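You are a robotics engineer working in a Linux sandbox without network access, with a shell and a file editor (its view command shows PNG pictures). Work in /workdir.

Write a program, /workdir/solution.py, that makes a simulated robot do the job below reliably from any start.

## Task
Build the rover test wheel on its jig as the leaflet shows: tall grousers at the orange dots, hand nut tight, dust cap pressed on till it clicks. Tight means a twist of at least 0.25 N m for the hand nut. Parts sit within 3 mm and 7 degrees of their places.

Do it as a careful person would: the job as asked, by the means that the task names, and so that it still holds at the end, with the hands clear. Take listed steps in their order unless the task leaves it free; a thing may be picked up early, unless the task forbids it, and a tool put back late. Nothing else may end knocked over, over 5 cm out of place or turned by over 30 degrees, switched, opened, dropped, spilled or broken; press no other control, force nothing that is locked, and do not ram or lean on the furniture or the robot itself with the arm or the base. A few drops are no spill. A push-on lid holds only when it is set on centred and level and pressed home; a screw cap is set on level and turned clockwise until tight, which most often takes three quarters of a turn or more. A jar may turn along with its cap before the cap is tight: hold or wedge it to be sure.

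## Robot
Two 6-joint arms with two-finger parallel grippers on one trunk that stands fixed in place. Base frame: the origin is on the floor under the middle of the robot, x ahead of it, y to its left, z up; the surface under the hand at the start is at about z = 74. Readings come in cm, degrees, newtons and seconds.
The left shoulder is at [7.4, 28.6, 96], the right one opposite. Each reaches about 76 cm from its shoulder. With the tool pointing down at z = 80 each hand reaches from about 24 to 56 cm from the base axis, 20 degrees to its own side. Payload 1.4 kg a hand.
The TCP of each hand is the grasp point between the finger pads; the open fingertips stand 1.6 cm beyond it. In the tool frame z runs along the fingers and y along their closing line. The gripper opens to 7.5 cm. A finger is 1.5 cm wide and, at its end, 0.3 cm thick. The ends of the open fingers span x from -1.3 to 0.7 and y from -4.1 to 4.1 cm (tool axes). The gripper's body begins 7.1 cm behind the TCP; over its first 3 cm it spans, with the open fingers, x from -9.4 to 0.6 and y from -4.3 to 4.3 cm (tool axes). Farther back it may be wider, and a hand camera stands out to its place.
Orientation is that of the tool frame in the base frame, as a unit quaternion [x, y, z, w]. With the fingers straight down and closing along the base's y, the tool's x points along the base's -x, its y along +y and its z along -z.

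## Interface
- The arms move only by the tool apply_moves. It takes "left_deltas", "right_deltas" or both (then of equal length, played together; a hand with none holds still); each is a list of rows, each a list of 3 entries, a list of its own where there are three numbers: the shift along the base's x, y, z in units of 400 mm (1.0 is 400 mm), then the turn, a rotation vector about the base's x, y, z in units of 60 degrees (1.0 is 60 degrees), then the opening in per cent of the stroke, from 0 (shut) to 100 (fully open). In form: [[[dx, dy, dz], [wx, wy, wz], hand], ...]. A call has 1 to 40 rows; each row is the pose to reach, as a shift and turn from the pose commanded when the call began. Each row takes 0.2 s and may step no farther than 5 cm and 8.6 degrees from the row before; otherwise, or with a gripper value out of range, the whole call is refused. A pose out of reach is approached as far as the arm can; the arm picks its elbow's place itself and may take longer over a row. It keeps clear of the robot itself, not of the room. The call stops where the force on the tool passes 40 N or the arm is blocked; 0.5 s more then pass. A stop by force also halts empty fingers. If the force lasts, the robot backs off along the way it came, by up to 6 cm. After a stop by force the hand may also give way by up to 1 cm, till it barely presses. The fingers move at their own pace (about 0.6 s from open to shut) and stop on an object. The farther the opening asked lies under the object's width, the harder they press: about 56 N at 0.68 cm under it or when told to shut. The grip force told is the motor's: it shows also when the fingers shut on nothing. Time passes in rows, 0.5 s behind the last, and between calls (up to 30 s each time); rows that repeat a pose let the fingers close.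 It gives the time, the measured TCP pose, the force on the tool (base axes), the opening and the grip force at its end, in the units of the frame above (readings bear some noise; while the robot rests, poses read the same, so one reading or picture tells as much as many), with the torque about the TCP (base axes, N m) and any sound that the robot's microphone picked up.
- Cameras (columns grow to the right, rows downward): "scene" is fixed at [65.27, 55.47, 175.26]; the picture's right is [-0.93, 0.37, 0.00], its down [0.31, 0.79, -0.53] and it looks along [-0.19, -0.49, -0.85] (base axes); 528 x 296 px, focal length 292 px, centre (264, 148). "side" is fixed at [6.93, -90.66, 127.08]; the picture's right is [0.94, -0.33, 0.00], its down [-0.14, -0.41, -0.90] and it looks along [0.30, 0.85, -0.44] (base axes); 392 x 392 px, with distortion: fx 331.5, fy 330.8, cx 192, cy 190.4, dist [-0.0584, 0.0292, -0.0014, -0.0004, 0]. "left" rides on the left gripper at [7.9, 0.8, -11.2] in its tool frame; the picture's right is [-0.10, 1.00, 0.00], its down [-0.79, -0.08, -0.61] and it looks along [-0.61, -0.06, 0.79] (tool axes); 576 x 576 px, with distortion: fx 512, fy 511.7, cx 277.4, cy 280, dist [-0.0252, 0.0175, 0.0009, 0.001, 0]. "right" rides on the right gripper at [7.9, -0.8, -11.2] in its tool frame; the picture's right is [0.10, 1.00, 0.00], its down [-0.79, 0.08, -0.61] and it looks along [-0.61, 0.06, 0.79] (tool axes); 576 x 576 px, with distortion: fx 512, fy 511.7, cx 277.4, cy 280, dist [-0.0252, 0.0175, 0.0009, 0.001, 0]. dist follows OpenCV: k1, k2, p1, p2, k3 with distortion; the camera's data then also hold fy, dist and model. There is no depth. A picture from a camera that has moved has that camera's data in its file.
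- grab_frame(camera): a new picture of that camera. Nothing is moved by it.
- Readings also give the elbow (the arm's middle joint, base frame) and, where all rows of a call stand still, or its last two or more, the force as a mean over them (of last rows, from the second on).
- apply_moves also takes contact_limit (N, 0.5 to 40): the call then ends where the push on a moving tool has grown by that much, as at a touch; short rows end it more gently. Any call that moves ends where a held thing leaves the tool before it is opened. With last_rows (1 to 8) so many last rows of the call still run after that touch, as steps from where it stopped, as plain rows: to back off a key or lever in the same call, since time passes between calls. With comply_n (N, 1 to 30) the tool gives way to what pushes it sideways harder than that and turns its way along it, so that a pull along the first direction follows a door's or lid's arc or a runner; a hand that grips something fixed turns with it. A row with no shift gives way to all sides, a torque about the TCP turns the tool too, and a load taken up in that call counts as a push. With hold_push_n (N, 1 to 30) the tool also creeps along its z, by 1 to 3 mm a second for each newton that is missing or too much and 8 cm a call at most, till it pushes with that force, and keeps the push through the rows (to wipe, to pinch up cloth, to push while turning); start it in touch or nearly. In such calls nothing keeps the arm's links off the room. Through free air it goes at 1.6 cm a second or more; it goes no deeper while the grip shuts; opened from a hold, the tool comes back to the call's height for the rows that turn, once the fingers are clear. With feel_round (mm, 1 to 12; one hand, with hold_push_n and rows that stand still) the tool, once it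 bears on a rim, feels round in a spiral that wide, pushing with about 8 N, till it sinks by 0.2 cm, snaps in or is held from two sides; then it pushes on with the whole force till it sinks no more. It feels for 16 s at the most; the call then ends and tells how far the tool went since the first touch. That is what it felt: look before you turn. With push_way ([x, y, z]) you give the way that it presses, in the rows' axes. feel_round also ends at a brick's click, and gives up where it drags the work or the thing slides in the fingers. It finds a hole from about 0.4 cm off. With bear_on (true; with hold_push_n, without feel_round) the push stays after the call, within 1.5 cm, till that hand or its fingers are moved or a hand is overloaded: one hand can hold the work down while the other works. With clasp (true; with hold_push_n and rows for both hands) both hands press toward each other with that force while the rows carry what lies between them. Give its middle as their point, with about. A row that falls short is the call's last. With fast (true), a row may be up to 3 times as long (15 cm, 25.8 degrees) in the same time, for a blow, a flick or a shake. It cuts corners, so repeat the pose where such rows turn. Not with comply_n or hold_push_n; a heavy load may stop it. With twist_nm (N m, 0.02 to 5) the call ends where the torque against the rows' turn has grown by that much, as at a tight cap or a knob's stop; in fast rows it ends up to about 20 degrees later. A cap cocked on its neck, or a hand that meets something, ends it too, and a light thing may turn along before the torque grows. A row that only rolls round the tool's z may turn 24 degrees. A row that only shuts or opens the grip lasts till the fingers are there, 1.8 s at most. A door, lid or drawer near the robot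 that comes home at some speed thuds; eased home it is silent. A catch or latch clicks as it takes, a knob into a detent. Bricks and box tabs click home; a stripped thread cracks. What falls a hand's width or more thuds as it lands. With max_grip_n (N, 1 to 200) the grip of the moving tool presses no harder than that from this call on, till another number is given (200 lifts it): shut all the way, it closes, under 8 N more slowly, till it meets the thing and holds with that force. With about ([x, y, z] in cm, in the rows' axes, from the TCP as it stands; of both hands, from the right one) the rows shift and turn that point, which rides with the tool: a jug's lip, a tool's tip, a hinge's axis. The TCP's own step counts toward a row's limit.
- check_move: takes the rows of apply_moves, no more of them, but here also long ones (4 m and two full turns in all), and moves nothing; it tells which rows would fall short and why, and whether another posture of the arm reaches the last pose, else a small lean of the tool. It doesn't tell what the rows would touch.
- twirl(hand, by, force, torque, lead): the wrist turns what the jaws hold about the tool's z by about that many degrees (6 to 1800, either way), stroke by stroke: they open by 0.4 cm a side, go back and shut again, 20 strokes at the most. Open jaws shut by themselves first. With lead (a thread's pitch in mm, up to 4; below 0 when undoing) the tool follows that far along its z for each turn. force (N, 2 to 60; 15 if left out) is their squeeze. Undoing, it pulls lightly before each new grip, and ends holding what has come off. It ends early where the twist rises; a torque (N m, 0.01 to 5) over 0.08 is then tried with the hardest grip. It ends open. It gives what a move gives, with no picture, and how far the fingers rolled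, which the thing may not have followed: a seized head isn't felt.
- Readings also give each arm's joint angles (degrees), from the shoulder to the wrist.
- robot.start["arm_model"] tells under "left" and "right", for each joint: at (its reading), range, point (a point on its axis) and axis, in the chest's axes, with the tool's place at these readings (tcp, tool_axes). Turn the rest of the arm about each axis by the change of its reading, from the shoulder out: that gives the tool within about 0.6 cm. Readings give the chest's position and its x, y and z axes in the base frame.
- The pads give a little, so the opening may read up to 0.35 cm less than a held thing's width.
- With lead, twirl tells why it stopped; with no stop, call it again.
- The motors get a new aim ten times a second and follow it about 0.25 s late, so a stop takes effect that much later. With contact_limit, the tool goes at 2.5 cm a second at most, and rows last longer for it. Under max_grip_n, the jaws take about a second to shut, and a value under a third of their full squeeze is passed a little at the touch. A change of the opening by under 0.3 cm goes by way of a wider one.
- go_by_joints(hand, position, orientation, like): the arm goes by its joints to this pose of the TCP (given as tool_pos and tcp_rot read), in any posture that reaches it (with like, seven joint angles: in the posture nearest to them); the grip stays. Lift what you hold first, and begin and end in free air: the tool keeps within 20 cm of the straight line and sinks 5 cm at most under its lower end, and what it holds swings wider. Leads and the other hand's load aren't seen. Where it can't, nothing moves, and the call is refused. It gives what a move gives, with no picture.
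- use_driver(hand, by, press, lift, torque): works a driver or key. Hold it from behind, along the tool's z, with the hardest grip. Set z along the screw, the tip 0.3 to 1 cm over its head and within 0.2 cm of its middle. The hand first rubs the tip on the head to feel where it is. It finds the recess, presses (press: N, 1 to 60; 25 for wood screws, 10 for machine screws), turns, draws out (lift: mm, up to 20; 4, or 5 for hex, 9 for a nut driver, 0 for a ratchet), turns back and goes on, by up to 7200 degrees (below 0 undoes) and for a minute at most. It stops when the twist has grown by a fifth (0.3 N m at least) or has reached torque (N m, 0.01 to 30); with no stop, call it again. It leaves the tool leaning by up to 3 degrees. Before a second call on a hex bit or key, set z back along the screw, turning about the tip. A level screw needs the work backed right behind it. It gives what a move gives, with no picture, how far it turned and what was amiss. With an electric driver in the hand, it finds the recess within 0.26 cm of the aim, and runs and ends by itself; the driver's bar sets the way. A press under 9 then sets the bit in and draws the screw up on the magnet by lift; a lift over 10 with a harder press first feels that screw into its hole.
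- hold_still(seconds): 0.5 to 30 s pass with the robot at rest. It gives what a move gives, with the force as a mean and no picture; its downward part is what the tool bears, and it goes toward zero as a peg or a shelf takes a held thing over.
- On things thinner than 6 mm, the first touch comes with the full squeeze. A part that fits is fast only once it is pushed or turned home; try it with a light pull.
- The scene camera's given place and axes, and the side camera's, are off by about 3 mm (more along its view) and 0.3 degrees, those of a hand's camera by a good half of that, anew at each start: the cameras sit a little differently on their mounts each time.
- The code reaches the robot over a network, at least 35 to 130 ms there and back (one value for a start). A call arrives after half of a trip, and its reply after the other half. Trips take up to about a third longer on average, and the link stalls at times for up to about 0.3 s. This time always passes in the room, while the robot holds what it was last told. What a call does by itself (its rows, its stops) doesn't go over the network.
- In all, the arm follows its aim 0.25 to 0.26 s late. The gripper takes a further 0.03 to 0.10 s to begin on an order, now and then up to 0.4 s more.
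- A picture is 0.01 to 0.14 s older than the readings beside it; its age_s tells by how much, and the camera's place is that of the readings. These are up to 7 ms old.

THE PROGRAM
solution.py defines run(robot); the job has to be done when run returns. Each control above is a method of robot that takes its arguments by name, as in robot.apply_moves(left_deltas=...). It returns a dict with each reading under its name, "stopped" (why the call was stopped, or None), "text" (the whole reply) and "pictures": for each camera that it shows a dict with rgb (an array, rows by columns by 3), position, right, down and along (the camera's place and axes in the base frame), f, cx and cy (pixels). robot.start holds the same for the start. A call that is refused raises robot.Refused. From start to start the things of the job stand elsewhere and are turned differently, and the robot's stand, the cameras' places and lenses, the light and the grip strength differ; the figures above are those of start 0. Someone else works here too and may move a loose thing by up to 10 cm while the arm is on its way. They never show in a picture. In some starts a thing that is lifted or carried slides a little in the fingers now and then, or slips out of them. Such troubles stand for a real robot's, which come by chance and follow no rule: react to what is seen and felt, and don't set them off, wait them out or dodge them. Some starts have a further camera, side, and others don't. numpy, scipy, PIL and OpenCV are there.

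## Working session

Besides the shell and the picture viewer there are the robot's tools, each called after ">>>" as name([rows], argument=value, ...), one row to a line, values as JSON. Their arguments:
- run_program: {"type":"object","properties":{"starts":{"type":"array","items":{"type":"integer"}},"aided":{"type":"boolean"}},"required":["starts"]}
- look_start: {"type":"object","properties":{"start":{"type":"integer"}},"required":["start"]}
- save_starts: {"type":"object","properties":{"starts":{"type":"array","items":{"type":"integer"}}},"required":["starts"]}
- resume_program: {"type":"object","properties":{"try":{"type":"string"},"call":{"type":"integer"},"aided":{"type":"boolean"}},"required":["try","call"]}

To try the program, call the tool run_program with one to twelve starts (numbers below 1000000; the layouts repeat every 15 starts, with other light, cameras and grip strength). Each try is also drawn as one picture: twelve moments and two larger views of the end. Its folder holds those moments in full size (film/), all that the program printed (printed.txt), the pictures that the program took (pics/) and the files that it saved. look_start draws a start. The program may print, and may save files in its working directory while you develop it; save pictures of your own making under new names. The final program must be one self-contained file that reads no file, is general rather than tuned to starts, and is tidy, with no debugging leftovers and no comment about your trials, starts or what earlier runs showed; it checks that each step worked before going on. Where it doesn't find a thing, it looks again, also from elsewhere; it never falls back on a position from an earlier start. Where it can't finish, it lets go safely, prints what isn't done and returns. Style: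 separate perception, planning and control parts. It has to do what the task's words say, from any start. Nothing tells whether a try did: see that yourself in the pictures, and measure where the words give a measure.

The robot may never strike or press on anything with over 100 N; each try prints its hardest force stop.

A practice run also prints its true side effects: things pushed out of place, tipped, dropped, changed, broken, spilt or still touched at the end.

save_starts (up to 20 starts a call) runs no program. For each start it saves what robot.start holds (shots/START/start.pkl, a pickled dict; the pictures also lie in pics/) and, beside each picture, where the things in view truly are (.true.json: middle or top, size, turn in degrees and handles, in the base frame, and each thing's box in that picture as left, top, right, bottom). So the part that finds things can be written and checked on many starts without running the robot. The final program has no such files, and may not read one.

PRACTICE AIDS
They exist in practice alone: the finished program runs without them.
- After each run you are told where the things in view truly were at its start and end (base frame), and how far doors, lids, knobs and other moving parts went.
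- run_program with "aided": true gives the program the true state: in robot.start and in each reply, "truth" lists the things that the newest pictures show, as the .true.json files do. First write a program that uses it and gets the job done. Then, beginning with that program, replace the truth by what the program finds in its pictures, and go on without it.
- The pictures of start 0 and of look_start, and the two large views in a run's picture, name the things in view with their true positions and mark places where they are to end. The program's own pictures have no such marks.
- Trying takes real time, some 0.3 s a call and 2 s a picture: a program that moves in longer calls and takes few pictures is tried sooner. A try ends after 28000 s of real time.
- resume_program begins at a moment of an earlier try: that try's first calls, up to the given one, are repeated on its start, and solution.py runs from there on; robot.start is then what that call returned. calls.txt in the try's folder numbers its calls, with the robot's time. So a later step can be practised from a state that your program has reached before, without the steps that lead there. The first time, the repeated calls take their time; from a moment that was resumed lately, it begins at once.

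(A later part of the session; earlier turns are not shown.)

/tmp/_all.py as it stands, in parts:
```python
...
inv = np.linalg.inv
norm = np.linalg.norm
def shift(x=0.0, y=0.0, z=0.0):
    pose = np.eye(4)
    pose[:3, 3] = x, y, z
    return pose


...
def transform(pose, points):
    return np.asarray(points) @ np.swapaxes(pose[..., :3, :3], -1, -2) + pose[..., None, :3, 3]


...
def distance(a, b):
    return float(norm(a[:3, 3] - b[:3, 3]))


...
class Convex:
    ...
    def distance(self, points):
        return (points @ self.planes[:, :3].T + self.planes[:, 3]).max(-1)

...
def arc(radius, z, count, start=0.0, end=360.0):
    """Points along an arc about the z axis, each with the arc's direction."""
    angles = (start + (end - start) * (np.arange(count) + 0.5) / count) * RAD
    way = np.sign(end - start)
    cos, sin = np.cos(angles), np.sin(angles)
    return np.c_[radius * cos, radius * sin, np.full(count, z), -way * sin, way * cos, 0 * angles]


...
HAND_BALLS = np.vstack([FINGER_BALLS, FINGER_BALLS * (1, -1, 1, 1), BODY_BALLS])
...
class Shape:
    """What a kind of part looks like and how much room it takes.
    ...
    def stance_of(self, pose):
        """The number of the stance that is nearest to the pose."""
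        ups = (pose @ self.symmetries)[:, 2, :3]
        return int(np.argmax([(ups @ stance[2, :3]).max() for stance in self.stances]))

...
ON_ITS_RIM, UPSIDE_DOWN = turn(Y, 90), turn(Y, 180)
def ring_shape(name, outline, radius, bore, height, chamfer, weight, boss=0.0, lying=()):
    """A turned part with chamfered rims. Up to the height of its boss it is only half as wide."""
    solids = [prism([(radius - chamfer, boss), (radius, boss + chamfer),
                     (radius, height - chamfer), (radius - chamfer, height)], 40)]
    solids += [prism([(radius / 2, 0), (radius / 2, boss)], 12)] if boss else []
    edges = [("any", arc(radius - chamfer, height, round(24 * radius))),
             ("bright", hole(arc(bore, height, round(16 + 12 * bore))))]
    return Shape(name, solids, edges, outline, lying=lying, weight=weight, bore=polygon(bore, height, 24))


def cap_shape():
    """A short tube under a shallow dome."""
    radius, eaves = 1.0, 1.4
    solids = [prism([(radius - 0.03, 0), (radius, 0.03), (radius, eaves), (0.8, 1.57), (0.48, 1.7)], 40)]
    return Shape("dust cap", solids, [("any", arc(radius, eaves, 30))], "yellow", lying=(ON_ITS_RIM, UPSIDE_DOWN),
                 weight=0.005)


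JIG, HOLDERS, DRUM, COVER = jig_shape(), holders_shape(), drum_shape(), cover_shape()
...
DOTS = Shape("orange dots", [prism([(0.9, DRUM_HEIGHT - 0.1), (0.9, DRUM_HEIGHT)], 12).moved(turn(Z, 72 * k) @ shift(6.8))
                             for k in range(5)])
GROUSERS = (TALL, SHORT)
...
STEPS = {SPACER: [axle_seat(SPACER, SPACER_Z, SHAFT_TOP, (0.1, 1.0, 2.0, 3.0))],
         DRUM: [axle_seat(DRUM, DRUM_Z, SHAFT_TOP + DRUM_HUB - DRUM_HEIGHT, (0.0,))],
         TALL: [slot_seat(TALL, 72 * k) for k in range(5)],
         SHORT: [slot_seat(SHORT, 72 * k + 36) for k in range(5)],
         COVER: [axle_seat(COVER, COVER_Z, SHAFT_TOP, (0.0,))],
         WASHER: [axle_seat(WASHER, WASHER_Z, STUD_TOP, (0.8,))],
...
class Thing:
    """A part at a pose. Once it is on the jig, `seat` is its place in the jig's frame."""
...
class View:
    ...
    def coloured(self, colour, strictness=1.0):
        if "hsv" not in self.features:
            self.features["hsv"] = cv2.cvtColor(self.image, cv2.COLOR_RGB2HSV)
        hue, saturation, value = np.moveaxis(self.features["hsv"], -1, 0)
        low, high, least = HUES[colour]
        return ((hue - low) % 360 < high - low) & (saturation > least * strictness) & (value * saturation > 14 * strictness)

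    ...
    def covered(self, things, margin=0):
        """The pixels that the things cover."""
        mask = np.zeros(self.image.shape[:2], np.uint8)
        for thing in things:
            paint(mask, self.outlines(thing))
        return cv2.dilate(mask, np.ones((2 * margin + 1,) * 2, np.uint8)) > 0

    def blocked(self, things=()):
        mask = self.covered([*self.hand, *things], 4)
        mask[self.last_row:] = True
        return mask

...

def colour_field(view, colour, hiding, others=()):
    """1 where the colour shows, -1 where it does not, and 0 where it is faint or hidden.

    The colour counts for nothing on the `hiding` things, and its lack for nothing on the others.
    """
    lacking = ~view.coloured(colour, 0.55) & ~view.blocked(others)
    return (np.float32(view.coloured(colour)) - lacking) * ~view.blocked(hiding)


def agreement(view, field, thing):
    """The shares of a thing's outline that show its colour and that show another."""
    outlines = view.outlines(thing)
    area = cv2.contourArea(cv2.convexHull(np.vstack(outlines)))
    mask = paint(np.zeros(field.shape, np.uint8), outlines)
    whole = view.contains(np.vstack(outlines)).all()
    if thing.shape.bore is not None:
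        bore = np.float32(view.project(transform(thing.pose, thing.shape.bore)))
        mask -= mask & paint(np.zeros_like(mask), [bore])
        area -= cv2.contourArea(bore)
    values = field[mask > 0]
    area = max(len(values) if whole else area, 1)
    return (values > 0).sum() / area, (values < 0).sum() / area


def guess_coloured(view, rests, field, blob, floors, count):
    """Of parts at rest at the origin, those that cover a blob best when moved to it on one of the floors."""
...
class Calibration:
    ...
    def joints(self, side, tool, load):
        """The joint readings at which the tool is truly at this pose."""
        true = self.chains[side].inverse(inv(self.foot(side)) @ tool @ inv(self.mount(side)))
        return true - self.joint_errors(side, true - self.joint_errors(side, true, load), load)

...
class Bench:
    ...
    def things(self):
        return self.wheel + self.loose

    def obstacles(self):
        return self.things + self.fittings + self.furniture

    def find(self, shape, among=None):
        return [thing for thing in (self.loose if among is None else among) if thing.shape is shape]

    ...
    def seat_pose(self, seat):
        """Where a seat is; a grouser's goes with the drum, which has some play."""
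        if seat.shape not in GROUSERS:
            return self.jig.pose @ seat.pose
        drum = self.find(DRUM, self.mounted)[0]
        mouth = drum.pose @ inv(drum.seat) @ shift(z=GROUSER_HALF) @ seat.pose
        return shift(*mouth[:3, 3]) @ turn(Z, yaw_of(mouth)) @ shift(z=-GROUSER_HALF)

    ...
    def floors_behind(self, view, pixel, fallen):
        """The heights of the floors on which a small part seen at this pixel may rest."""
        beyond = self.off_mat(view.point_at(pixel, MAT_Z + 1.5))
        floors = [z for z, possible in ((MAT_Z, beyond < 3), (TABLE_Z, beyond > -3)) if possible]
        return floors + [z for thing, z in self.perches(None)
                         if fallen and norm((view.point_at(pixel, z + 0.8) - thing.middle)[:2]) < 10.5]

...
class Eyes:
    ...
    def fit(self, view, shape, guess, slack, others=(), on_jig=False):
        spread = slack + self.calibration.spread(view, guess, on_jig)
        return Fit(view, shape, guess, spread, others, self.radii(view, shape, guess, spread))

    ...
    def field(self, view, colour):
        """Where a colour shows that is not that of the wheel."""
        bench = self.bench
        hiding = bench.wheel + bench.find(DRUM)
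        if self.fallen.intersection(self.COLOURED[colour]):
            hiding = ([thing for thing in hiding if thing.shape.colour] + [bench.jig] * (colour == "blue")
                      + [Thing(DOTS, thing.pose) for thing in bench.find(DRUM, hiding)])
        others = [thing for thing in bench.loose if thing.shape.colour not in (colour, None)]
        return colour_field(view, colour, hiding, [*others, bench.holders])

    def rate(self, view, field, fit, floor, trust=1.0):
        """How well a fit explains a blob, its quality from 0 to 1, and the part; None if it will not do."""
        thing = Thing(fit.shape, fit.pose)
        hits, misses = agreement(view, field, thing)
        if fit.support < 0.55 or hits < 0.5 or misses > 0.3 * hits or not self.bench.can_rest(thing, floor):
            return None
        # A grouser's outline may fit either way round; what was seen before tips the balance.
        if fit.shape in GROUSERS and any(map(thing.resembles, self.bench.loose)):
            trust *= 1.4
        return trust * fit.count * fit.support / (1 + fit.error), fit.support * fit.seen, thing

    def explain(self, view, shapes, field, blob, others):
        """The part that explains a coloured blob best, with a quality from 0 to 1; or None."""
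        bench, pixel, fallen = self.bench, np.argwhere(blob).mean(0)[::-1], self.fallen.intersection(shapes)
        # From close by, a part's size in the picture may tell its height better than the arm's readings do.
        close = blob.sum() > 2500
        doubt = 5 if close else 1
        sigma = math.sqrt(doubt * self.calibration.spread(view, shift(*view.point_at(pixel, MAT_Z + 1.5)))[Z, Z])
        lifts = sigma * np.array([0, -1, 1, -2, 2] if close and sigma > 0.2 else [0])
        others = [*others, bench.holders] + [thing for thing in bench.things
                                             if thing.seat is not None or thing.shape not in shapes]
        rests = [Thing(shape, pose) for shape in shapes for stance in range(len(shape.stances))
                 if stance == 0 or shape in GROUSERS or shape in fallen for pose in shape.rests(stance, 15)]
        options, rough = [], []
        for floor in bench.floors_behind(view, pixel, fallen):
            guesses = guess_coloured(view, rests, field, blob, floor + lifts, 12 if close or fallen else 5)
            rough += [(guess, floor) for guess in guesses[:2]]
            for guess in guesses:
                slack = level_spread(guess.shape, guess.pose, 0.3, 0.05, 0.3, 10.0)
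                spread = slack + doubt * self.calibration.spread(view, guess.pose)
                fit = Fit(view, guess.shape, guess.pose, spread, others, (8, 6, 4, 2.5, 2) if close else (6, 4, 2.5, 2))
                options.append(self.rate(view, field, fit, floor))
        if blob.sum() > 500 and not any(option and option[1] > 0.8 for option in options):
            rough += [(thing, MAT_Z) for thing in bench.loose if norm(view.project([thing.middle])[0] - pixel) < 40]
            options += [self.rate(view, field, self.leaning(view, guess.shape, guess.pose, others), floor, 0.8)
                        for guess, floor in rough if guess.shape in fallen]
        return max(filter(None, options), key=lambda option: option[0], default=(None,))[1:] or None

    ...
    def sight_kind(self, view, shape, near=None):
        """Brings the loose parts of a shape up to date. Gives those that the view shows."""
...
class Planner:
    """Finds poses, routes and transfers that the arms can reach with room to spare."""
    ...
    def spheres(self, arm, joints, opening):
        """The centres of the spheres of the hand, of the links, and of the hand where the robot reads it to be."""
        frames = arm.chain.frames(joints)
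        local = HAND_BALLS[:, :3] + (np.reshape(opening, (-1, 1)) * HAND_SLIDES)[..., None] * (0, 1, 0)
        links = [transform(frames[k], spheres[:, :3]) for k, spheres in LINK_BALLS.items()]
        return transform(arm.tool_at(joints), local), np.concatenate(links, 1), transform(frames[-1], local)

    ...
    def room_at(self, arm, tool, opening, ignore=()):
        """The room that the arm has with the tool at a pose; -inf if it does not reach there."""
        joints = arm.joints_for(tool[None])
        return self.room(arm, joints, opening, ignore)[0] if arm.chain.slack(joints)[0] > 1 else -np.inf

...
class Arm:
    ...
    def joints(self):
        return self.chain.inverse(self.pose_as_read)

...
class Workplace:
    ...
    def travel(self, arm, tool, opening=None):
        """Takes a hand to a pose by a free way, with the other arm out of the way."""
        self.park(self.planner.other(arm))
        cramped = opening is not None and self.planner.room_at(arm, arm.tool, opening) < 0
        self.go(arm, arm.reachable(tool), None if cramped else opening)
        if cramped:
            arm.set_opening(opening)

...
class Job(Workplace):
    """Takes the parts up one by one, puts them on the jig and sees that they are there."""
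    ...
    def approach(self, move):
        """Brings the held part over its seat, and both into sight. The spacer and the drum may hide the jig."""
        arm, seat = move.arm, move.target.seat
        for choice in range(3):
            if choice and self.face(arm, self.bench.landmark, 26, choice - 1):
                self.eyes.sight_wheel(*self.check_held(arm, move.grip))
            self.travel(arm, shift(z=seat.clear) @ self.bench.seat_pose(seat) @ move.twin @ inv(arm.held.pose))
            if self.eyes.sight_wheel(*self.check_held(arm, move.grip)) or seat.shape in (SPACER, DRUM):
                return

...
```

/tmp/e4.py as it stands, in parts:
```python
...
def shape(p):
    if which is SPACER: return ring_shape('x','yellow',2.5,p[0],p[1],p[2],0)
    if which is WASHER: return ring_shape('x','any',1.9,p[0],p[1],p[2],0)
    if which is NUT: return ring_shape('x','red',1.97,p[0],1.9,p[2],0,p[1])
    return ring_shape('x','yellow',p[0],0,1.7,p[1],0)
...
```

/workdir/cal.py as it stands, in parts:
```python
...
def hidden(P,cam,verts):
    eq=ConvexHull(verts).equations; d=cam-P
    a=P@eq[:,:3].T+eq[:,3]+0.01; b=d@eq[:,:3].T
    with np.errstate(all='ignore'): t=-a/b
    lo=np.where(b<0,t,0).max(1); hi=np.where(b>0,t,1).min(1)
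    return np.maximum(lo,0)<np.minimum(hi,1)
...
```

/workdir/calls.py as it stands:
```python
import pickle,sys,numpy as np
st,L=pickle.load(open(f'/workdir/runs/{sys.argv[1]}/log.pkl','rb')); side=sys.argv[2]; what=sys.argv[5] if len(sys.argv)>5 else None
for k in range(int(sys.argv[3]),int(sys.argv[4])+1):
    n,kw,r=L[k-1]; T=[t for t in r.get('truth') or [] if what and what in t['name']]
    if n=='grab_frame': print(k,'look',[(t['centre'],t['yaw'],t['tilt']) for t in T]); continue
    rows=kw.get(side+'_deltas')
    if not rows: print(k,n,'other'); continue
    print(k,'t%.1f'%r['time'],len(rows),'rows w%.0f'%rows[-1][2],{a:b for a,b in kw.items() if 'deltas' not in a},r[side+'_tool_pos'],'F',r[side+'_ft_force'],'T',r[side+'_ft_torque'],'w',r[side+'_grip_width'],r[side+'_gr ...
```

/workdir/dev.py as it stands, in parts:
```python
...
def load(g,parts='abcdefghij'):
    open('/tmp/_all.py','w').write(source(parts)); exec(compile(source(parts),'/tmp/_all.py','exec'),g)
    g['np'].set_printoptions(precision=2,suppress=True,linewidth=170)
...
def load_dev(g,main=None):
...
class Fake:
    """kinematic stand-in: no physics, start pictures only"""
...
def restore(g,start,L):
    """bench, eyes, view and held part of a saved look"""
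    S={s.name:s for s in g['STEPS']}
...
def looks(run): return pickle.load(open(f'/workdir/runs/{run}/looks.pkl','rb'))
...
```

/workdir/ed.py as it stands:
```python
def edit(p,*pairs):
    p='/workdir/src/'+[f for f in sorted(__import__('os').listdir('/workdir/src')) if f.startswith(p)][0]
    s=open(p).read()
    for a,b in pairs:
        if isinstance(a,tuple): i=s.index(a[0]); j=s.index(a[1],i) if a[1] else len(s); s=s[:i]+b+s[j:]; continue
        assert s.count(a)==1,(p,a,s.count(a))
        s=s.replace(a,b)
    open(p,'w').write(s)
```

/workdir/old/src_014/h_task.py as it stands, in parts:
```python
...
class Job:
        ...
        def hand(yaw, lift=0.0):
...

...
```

```bash
cd /workdir; python calls.py 025_start11 left 345 353 | cut -c1-150; python - <<'EOF'
import dev,numpy as np,cv2
np.set_printoptions(precision=1,suppress=True)
st,L=dev.looks('025_start4')
for l in L:
    if 283<=l['k']<=396 and not l['held'] and l['k'] in (286,288,290,337,339,347,353,363,375,381,389,395):
        print(l['k'],l['side'],[(t[1][:3,3],round(np.degrees(np.arccos(abs(t[1][2,2]))))) for t in l['loose'] if t[0]=='short grouser'],[(t['centre'],t['tilt']) for t in l['truth'] or [] if 'short' in t['name'] and t['centre'][2]<80])
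ims=[cv2.resize(l['picture']['rgb'][:430,:,::-1],(400,300),interpolation=cv2.INTER_AREA) for l in L if l['k'] in (337,339,345,347)]
st,L=dev.looks('025_start11')
for l in L:
    if l['k']==346: print(l['loose'][:0],[(t[0],t[1][:3,3]) for t in l['loose']])
ims+=[cv2.resize(l['picture']['rgb'][:430,:,::-1],(400,300),interpolation=cv2.INTER_AREA) for l in L if l['k'] in (346,586)]
while len(ims)%3: ims.append(ims[0]*0)
cv2.imwrite('/tmp/sheet.png',np.vstack([np.hstack(ims[i:i+3]) for i in range(0,len(ims),3)]))
EOF
```

```text
345 t760.0 3 rows w0 {} [39.9, 0.68, 87.17] F [4.3, -1.8, -0.5] T [-0.03, -0.06, -0.01] w 1.3 57.2 
346 look []
347 t765.8 20 rows w0 {} [61.22, -2.28, 91.17] F [-5.8, 2.8, -3.1] T [0.04, 0.02, 0.03] w 1.3 57.0 row 20 (left hand): the arm was blocked (hand on 
348 t766.8 1 rows w0 {} [60.56, -1.74, 89.96] F [0.1, 0.0, -4.6] T [0.05, 0.04, 0.04] w 1.3 56.6 row 1 (left hand): the force on the tool passed i
349 t767.9 1 rows w0 {} [59.97, -1.29, 89.45] F [5.4, -3.2, -1.1] T [0.07, 0.06, -0.01] w 1.3 57.2 row 1 (left hand): the force on the tool passed i
350 t769.0 1 rows w0 {} [59.58, -0.89, 89.26] F [13.0, -7.1, 0.1] T [0.07, 0.04, 0.07] w 1.3 56.6 row 1 (left hand): the force on the tool passed i
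351 t772.7 14 rows w0 {'contact_limit': 15} [60.03, -1.19, 84.94] F [4.1, -2.3, 6.3] T [0.22, 0.1, 0.01] w 1.3 57.0 
352 t773.9 1 rows w37 {} [60.31, -1.47, 85.2] F [-2.0, 0.2, 2.6] T [0.04, 0.12, 0.05] w 2.78 0.0 
353 t779.7 25 rows w37 {} [33.65, 40.06, 104.61] F [2.8, 0.8, 1.3] T [-0.03, -0.01, 0.04] w 2.78 0.0 
288 right [(array([33.7,  0.3, 77.8]), 0), (array([ 38.3, -10.7,  77.8]), 0)] [([34.6, 0.9, 77.8], 0), ([39.2, -11.3, 77.8], 0)]
339 right [(array([ 38.4, -10.7,  77.8]), 0)] [([39.2, -11.3, 77.8], 0)]
347 right [(array([ 38.4, -10.7,  77.8]), 0)] [([39.2, -11.3, 77.8], 0)]
353 right [(array([ 38.3, -10.8,  77.8]), 2)] [([39.2, -11.3, 77.8], 0)]
363 right [(array([ 38.4, -10.6,  77.8]), 0)] [([39.2, -11.3, 77.8], 0)]
375 right [(array([ 38.4, -10.7,  77.8]), 0)] [([39.2, -11.3, 77.8], 0)]
381 right [(array([ 38.3, -10.7,  77.8]), 0)] [([39.2, -11.3, 77.8], 0)]
389 right [(array([ 38.4, -10.6,  77.8]), 2)] [([39.2, -11.3, 77.8], 0)]
395 right [(array([ 38.3, -10.7,  77.8]), 0)] [([39.2, -11.3, 77.8], 0)]
[] [('wheel cover', array([ 56.8, -40.5,  75. ])), ('washer', array([ 62.8, -15.1,  76.1])), ('dust cap', array([51.4, 21.4, 75. ])), ('hand nut', array([ 54.5, -15.1,  75.1])), ('short grouser', array([53.4, -7.8, 77.8]))]
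```

View /tmp/sheet.png

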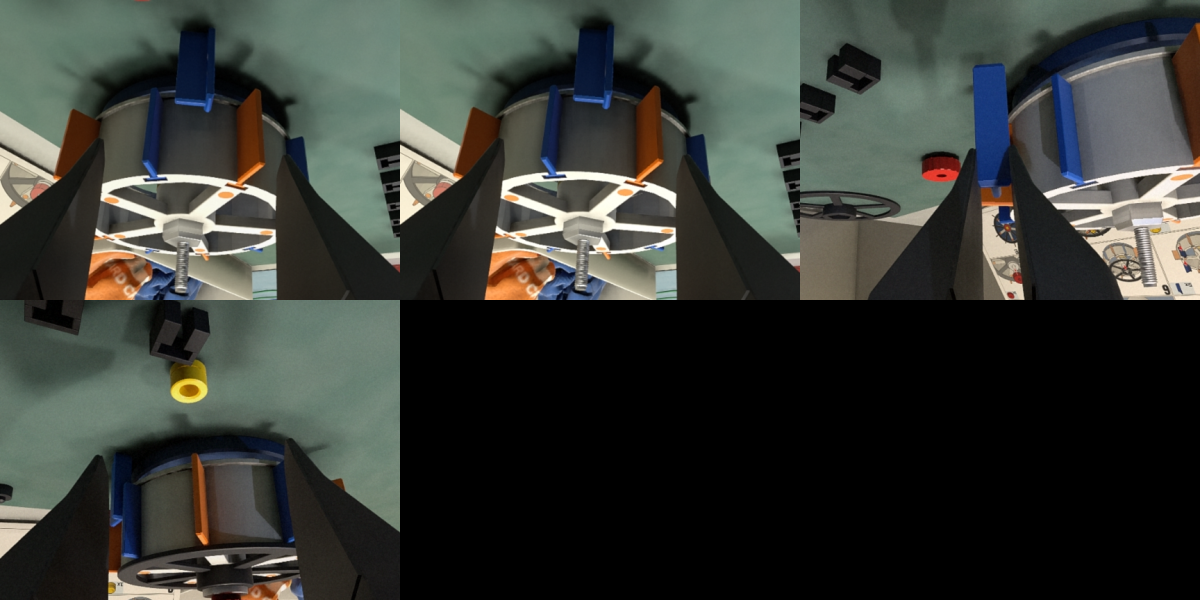

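```bash
cd /workdir; cat > blk.py <<'EOF'
import dev,warnings,pickle
warnings.simplefilter('ignore')
dev.load_dev(globals()); note=lambda *a:None
run='025_start11'; st,L=dev.looks(run); _,log=pickle.load(open(f'runs/{run}/log.pkl','rb'))
l=[l for l in L if l['k']==346][0]; eyes,v,held=dev.restore(globals(),st,l)
job=Job(dev.Fake(globals(),st)); job.calibration.state=l['cal'][0].copy(); job.bench=job.planner.bench=eyes.bench; arm=job.arms[0]; arm.held=held
for k in (345,346,347,349):
    job.link.readings.update(log[k][2]) if log[k][0]!='grab_frame' else 0
    T=arm.tool; hand,links,_=job.planner.spheres(arm,arm.joints[None],1.3)
    P=np.vstack([hand[0],links[0]]); R=np.r_[HAND_BALLS[:,3],Planner.LINK_RADII]
    near=sorted((round(float((d:=t.shape.distance(transform(inv(t.pose),P))-R).min()),1),t.shape.name,int(d.argmin())-len(HAND_BALLS),P[d.argmin()].round(1).tolist()) for t in eyes.bench.obstacles())[:3]
    print(k+1,arm.joints.round(),log[k][2].get('left_joint angles'),'\n  ',T[:3,3],'z',T[:3,2],'cam',(T@arm.camera)[:3,3],near)
R=log[346][1]['left_deltas']; print(np.array([r[0] for r in R])[[0,3,6,8,10,11,12,15,19]]*40+log[344][2]['left_tool_pos']); print(log[346][2]['right_tool_pos'])
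EOF
python blk.py | cut -c1-330
```

```text
346 [-26.   7.   0.  82.   1. -26.] None 
   [ 29.26  18.19 101.02] z [-0.08  0.1  -0.99] cam [ 22.39  17.96 112.82] [(5.6, "robot's platform", 0, [7.8, 29.1, 96.0]), (15.7, 'wheel drum', -85, [29.7, 17.5, 99.5]), (16.3, "robot's mast", 8, [18.6, 23.9, 127.2])]
347 [-29.  62. -56.  39.  -6.   2.] [28.9, 62.5, 0.0, 33.8, 39.6, 84.1, -2.2] 
   [61.63 -1.03 88.49] z [ 0.48 -0.34 -0.81] cam [51.45  6.95 92.89] [(3.3, 'wheel drum', -135, [62.4, -0.6, 87.0]), (3.7, 'jig', -93, [60.5, 1.8, 92.5]), (4.6, 'tall grouser', -135, [62.4, -0.6, 87.0])]
348 [-29.  63. -56.  42.  -6.   2.] [28.7, 63.1, 0.0, 34.1, 41.5, 83.8, -2.4] 
   [60.91 -0.45 87.45] z [ 0.44 -0.32 -0.84] cam [50.95  7.43 92.47] [(2.2, 'wheel drum', -135, [61.6, -0.0, 85.9]), (2.9, 'jig', -86, [59.5, 2.7, 92.8]), (3.5, 'tall grouser', -135, [61.6, -0.0, 85.9])]
350 [-29.  63. -56.  45.  -6.   3.] [28.5, 63.0, 0.0, 34.2, 44.9, 83.9, -2.6] 
   [59.87  0.44 86.95] z [ 0.4  -0.3  -0.87] cam [50.16  8.14 92.68] [(1.7, 'wheel drum', -135, [60.5, 0.9, 85.4]), (2.1, 'jig', -40, [57.3, 0.3, 91.2]), (3.2, 'tall grouser', -138, [61.3, 0.4, 85.9])]
[[40.33  0.51 90.43]
 [45.11 -1.13 97.98]
 [52.54 -2.93 99.57]
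 [57.02 -3.33 97.54]
 [60.35 -3.02 93.81]
 [60.95 -2.95 92.5 ]
 [60.95 -2.95 92.5 ]
 [61.34 -2.56 92.97]
 [61.59 -2.19 92.81]]
[33.74, -40.0, 104.45]
```

```bash
cd /workdir; python - <<'EOF'
from ed import edit
edit('c',("""    return Shape("dust cap", solids, [("any", arc(radius, eaves, 30))], "yellow", lying=(ON_ITS_RIM, UPSIDE_DOWN),
                 weight=0.005)
""","""    edges = [("any", arc(radius, eaves, 30)), ("bright", arc(0.56, 0.0, 24))]
    return Shape("dust cap", solids, edges, "yellow", lying=(ON_ITS_RIM, UPSIDE_DOWN), weight=0.005)
"""),
("""    return Shape(name, solids, edges, outline, lying=lying""","""    edges += [("bright", arc(bore, 0.0, 24))] if boss else []
    return Shape(name, solids, edges, outline, lying=lying"""))
edit('d',(("def colour_field(","def agreement("),'''def colour_field(view, colour, misleading, others=()):
    """1 where the colour shows, -1 where it does not, and 0 where it is faint or hidden.

    The colour counts for nothing in the misleading pixels, and its lack for nothing on the other things.
    """
    lacking = ~view.coloured(colour, 0.55) & ~view.blocked(others)
    return (np.float32(view.coloured(colour)) - lacking) * ~misleading


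'''))
edit('e',(("        bench = self.bench\n        hiding = bench.wheel","    def rate("),'''        bench = self.bench
        drums = bench.find(DRUM, bench.things)
        if self.fallen.intersection(self.COLOURED[colour]):
            misleading = view.blocked([thing for thing in bench.wheel if thing.shape.colour]
                                      + [Thing(DOTS, drum.pose) for drum in drums])
            if colour == "blue":
                misleading |= view.covered([bench.jig], 4) & view.uncovered(drums, 4)
        else:
            misleading = view.blocked(bench.wheel + drums)
        others = [thing for thing in bench.loose if thing.shape.colour not in (colour, None)]
        return colour_field(view, colour, misleading, [*others, bench.holders])

'''),
("if fit.support < 0.55 or hits < 0.5 or misses","if fit.support < 0.55 or hits < (0.3 if fit.support > 0.75 else 0.5) or misses"),
(("        rests = [Thing(shape, pose) for shape in shapes","            for guess in guesses:"),'''        stances = [[Thing(shape, pose) for pose in shape.rests(stance, 15)]
                   for shape in shapes for stance in range(len(shape.stances))
                   if stance == 0 or shape in GROUSERS or shape in fallen]
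        groups, count = (stances, 5) if fallen else ([sum(stances, [])], 12 if close else 5)
        options, rough = [], []
        for floor, rests in itertools.product(bench.floors_behind(view, pixel, fallen), groups):
            guesses = guess_coloured(view, rests, field, blob, floor + lifts, count)
            rough += [(guess, floor) for guess in guesses[:1]]
'''))
edit('d',("""    def blocked(self, things=()):
""",'''    def uncovered(self, things, margin):
        """The pixels that the things leave free, and those within the margin of them."""
        return cv2.dilate(np.uint8(~self.covered(things)), np.ones((2 * margin + 1,) * 2, np.uint8)) > 0

    def blocked(self, things=()):
'''))
edit('h',("""            self.travel(arm, shift(z=seat.clear) @ self.bench.seat_pose(seat) @ move.twin @ inv(arm.held.pose))
""","""            hover = shift(z=seat.clear) @ self.bench.seat_pose(seat) @ move.twin @ inv(arm.held.pose)
            # Till the wheel is seen from there, the hand may be lower than it seems.
            higher = shift(z=0.8) @ hover
            self.travel(arm, higher if self.planner.room_at(arm, higher, arm.opening) > 0 else hover)
"""))
EOF
cat > ft.py <<'EOF'
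import dev,sys,warnings,time
warnings.simplefilter('ignore')
dev.load_dev(globals()); note=lambda *a:None
run,name=sys.argv[1:3]; k0,k1=map(int,sys.argv[3:5]); shape=[s for s in STEPS if name in s.name][0]
st,L=dev.looks(run); out=[]
for l in L:
    if not k0<=l['k']<=k1 or l['held']: continue
    eyes,v,_=dev.restore(globals(),st,l); b=eyes.bench; eyes.fallen={shape}
    T=[t for t in l['truth'] or [] if name in t['name']]; t0=time.time()
    b.loose=[t for t in b.loose if t.shape is not shape]
    for t in eyes.sight_kind(v,shape):
        tr=min(T,key=lambda u:norm(t.middle-u['centre']),default=None)
        out.append(f"{l['k']}:{t.shape.name[:1]}{t.shape.stance_of(t.pose)} e{norm(t.middle-tr['centre']) if tr else -1:.1f} T{tr and tr['tilt']} {time.time()-t0:.0f}s")
print(run,name,' | '.join(out))
EOF
(python ft.py 025_start4 short 286 396; python ft.py 025_start0 cap 580 604;  python ft.py 025_start0 nut 455 490)  & (python ft.py 025_start11 cap 570 956; python ft.py 025_start11 nut 400 440; python ft.py 025_start4 cap 655 680); wait
```

```text
025_start11 cap 572:d0 e0.3 T0 0s | 584:d2 e0.2 T180 0s | 586:d0 e0.3 T180 0s | 629:d0 e0.3 T180 0s | 679:d0 e0.3 T180 0s | 725:d2 e0.2 T180 1s | 773:d0 e0.2 T180 0s | 819:d0 e0.3 T180 0s | 868:d0 e0.3 T180 0s | 913:d0 e0.4 T180 0s
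025_start11 nut 401:h0 e0.2 T0 1s | 413:h1 e0.1 T90 0s | 415:h1 e0.1 T90 1s | 429:h0 e0.3 T0 0s | 436:h0 e0.4 T0 0s | 438:h0 e0.2 T0 0s
025_start4 cap 660:d0 e0.3 T0 1s | 672:d0 e0.2 T0 0s | 674:d0 e0.3 T0 1s
025_start4 short 288:s0 e0.1 T0 8s | 288:s0 e0.2 T0 8s | 292:s0 e0.1 T0 1s | 292:s0 e0.1 T0 1s | 294:s0 e0.1 T0 1s | 294:s0 e0.1 T0 1s | 297:s0 e0.1 T0 2s | 310:s0 e0.2 T0 1s | 339:s0 e0.1 T0 4s | 344:s0 e0.1 T0 0s | 347:s0 e0.1 T0 4s | 351:s0 e0.1 T0 0s | 353:s0 e0.1 T0 5s | 357:s0 e0.1 T0 1s | 361:s0 e0.1 T0 3s | 363:s0 e0.1 T0 3s | 372:s0 e0.1 T0 0s | 375:s0 e0.0 T0 5s | 379:s0 e0.1 T0 1s | 381:s0 e0.1 T0 6s | 385:s0 e0.1 T0 1s | 387:s0 e0.1 T0 1s | 389:s0 e0.0 T0 8s | 393:s0 e0.2 T0 1s | 395:s0 e0.1 T0 5s
Traceback (most recent call last):
  File "/workdir/ft.py", line 5, in <module>
    st,L=dev.looks(run); out=[]
         ~~~~~~~~~^^^^^
  File "/workdir/dev.py", line 77, in looks
    def looks(run): return pickle.load(open(f'/workdir/runs/{run}/looks.pkl','rb'))
                                       ~~~~^^^^^^^^^^^^^^^^^^^^^^^^^^^^^^^^^^^^^^^
FileNotFoundError: [Errno 2] No such file or directory: '/workdir/runs/025_start0/looks.pkl'
Traceback (most recent call last):
  File "/workdir/ft.py", line 5, in <module>
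    st,L=dev.looks(run); out=[]
         ~~~~~~~~~^^^^^
  File "/workdir/dev.py", line 77, in looks
    def looks(run): return pickle.load(open(f'/workdir/runs/{run}/looks.pkl','rb'))
                                       ~~~~^^^^^^^^^^^^^^^^^^^^^^^^^^^^^^^^^^^^^^^
FileNotFoundError: [Errno 2] No such file or directory: '/workdir/runs/025_start0/looks.pkl'
```

```bash
cd /workdir && wc -l src/*.py && cat dev.py && cat ed.py && cat ft.py
```

```text
   164 src/a_geometry.py
   122 src/b_robot.py
   264 src/c_parts.py
   343 src/d_vision.py
   543 src/e_bench.py
   557 src/f_planning.py
   208 src/g_control.py
   621 src/h_task.py
  2822 total
import glob,pickle,sys
def source(parts='abcdefghij'):
    return ''.join(open(f).read() for f in sorted(glob.glob('/workdir/src/*.py')) if f.split('/')[-1][0] in parts)
def load(g,parts='abcdefghij'):
    open('/tmp/_all.py','w').write(source(parts)); exec(compile(source(parts),'/tmp/_all.py','exec'),g)
    g['np'].set_printoptions(precision=2,suppress=True,linewidth=170)
def start(s): return pickle.load(open(f'/workdir/shots/{s}/start.pkl','rb'))
def overlay(g,view,things,size=400,pad=10,others=(),box=None):
    import numpy as np, cv2
    P=[];F=[]
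    for t in things:
        pts,found,n,sg,seen=g['match_edges'](view,t,[*view.hand,*others],2)
        u=view.project(g['transform'](t.pose,pts)); P.append(u); F.append(np.nan_to_num(np.linalg.norm(found-u,axis=1),nan=9)<1)
    P=np.vstack(P) if P else np.zeros((0,2)); F=np.concatenate(F) if F else []
    if box is not None: c,h=np.array(box[:2],float),box[2]
    elif len(P): c=(P.min(0)+P.max(0))/2; h=(P.max(0)-P.min(0)).max()/2+pad
    else: c,h=np.array([288,288.]),288
    z=size/(2*h); M=np.array([[z,0,size/2-z*c[0]],[0,z,size/2-z*c[1]]])
    im=cv2.warpAffine((255*(np.clip(view.image[:,:,::-1],0,255)/255)**.8).astype('uint8'),M,(size,size),flags=cv2.INTER_CUBIC)
    for u,f in zip(P,F): cv2.circle(im,tuple(np.round((M@np.r_[u,1])*16).astype(int).tolist()),16,(0,255,0) if f else (255,0,255),-1,cv2.LINE_AA,4)
    return im
def build(main=None):
    s=source()
    if main is None: s=s.replace('def run(robot):','def main(robot):')
    else: s=s.replace('def run(robot):','def _run(robot):')+'\n'+open(main).read()
    open('/workdir/solution.py','w').write(s+open('/workdir/devtail.py').read())
class Done(BaseException): pass
class Replay:
    """plays a recorded run back"""
    class Refused(Exception): pass
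    def __init__(s,run,upto=10**9):
        s.start,s.log=pickle.load(open(f'/workdir/runs/{run}/log.pkl','rb')); s.k=0; s.upto=upto
        s.pics=[f for f in sorted(glob.glob(f'/workdir/runs/{run}/pics/*.png'),key=lambda f:int(f.split('/')[-1].split('_')[0])) if not f.split('/')[-1].startswith('000_')]; s.p=0
    def __getattr__(s,name):
        def call(**kw):
            import cv2,copy
            if s.k>=min(len(s.log),s.upto): raise Done()
            n,k,r=s.log[s.k]
            if n!=name: print('replay diverges at',s.k,n,name); raise Done()
            s.k+=1; r=copy.deepcopy(r)
            for c,p in r['pictures'].items():
                assert c in s.pics[s.p]; p['rgb']=cv2.imread(s.pics[s.p])[:,:,::-1].copy(); s.p+=1
            return r
        return call
def load_dev(g,main=None):
    s=source().replace('def run(robot):','def main(robot):' if main is None else 'def _run(robot):')+('\n'+open(main).read() if main else '')+open('/workdir/devtail.py').read()
    open('/tmp/_all.py','w').write(s); g['ECHO']=True; exec(compile(s,'/tmp/_all.py','exec'),g)
def truth(s):
    import json
    T={}
    for f in glob.glob(f'/workdir/shots/{s%15}/pics/*.true.json'):
        for t in json.load(open(f))['things']: T[(t['name'],tuple(t['centre']))]=t
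    return list(T.values())
class Fake:
    """kinematic stand-in: no physics, start pictures only"""
    class Refused(Exception): pass
    def __init__(s,g,st): s.g=g; s.start=st; s.r=dict(st); s.t=0; s.rows=0
    def apply_moves(s,**kw):
        g=s.g; np=g['np']; R=g['Rotation']
        for side in ('left','right'):
            rows=kw.get(side+'_deltas')
            if rows:
                P=np.array([[0,0,0]]+[r[0] for r in rows])*40; W=R.from_rotvec(np.array([[0,0,0]]+[r[1] for r in rows])*60,degrees=True)
                assert len(rows)<=40 and np.linalg.norm(np.diff(P,axis=0),axis=1).max()<=5 and np.degrees((W[1:]*W[:-1].inv()).magnitude()).max()<=8.6,(np.diff(P,axis=0),np.degrees((W[1:]*W[:-1].inv()).magnitude()))
                s.r[side+'_tool_pos']=list(s.r[side+'_tool_pos']+P[-1]); s.r[side+'_tcp_rot']=list((W[-1]*R.from_quat(s.r[side+'_tcp_rot'])).as_quat()); s.r[side+'_grip_width']=rows[-1][2]*.075
                s.t+=.2*len(rows)+.6
        return dict(s.r,stopped=None,text='',time=s.t,pictures={})
    def grab_frame(s,camera): return dict(pictures={camera:s.start['pictures'][camera]},text='',stopped=None)
def restore(g,start,L):
    """bench, eyes, view and held part of a saved look"""
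    S={s.name:s for s in g['STEPS']}
    cal=g['Calibration'](start,L['jig']); cal.state,cal.covariance,cal.seen_at=L['cal'][0].copy(),L['cal'][1].copy(),dict(L['cal'][2])
    b=g['Bench'](L['jig']); T=lambda t:g['Thing'](S[t[0]],t[1].copy(),t[2])
    b.mounted=[T(t) for t in L['mounted']]; b.loose=[T(t) for t in L['loose']]
    v=g['HandView'](L['picture'],L['side'],L['joints'],L['camera'],L['opening'],L['load']); v.set_tool(L['tool'])
    return g['Eyes'](cal,b),v,L['held'] and T(L['held'])
def looks(run): return pickle.load(open(f'/workdir/runs/{run}/looks.pkl','rb'))
def clean_source():
    import re, ast
    lines=[l for l in source().split('\n') if not re.match(r'\s*(note\(|if count < 2: truly\()',l)]
    tree=ast.parse('\n'.join(lines))
    for h in ast.walk(tree):
        if isinstance(h,ast.ExceptHandler) and h.name and not any(isinstance(n,ast.Name) and n.id==h.name for n in ast.walk(h)):
            lines[h.lineno-1]=lines[h.lineno-1].replace(' as '+h.name,'')
    return '\n'.join(lines)
def build_clean(): open('/workdir/solution.py','w').write(clean_source())
def edit(p,*pairs):
    p='/workdir/src/'+[f for f in sorted(__import__('os').listdir('/workdir/src')) if f.startswith(p)][0]
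    s=open(p).read()
    for a,b in pairs:
        if isinstance(a,tuple): i=s.index(a[0]); j=s.index(a[1],i) if a[1] else len(s); s=s[:i]+b+s[j:]; continue
        assert s.count(a)==1,(p,a,s.count(a))
        s=s.replace(a,b)
    open(p,'w').write(s)
import dev,sys,warnings,time
warnings.simplefilter('ignore')
dev.load_dev(globals()); note=lambda *a:None
run,name=sys.argv[1:3]; k0,k1=map(int,sys.argv[3:5]); shape=[s for s in STEPS if name in s.name][0]
st,L=dev.looks(run); out=[]
for l in L:
    if not k0<=l['k']<=k1 or l['held']: continue
    eyes,v,_=dev.restore(globals(),st,l); b=eyes.bench; eyes.fallen={shape}
    T=[t for t in l['truth'] or [] if name in t['name']]; t0=time.time()
    b.loose=[t for t in b.loose if t.shape is not shape]
    for t in eyes.sight_kind(v,shape):
        tr=min(T,key=lambda u:norm(t.middle-u['centre']),default=None)
        out.append(f"{l['k']}:{t.shape.name[:1]}{t.shape.stance_of(t.pose)} e{norm(t.middle-tr['centre']) if tr else -1:.1f} T{tr and tr['tilt']} {time.time()-t0:.0f}s")
print(run,name,' | '.join(out))
```

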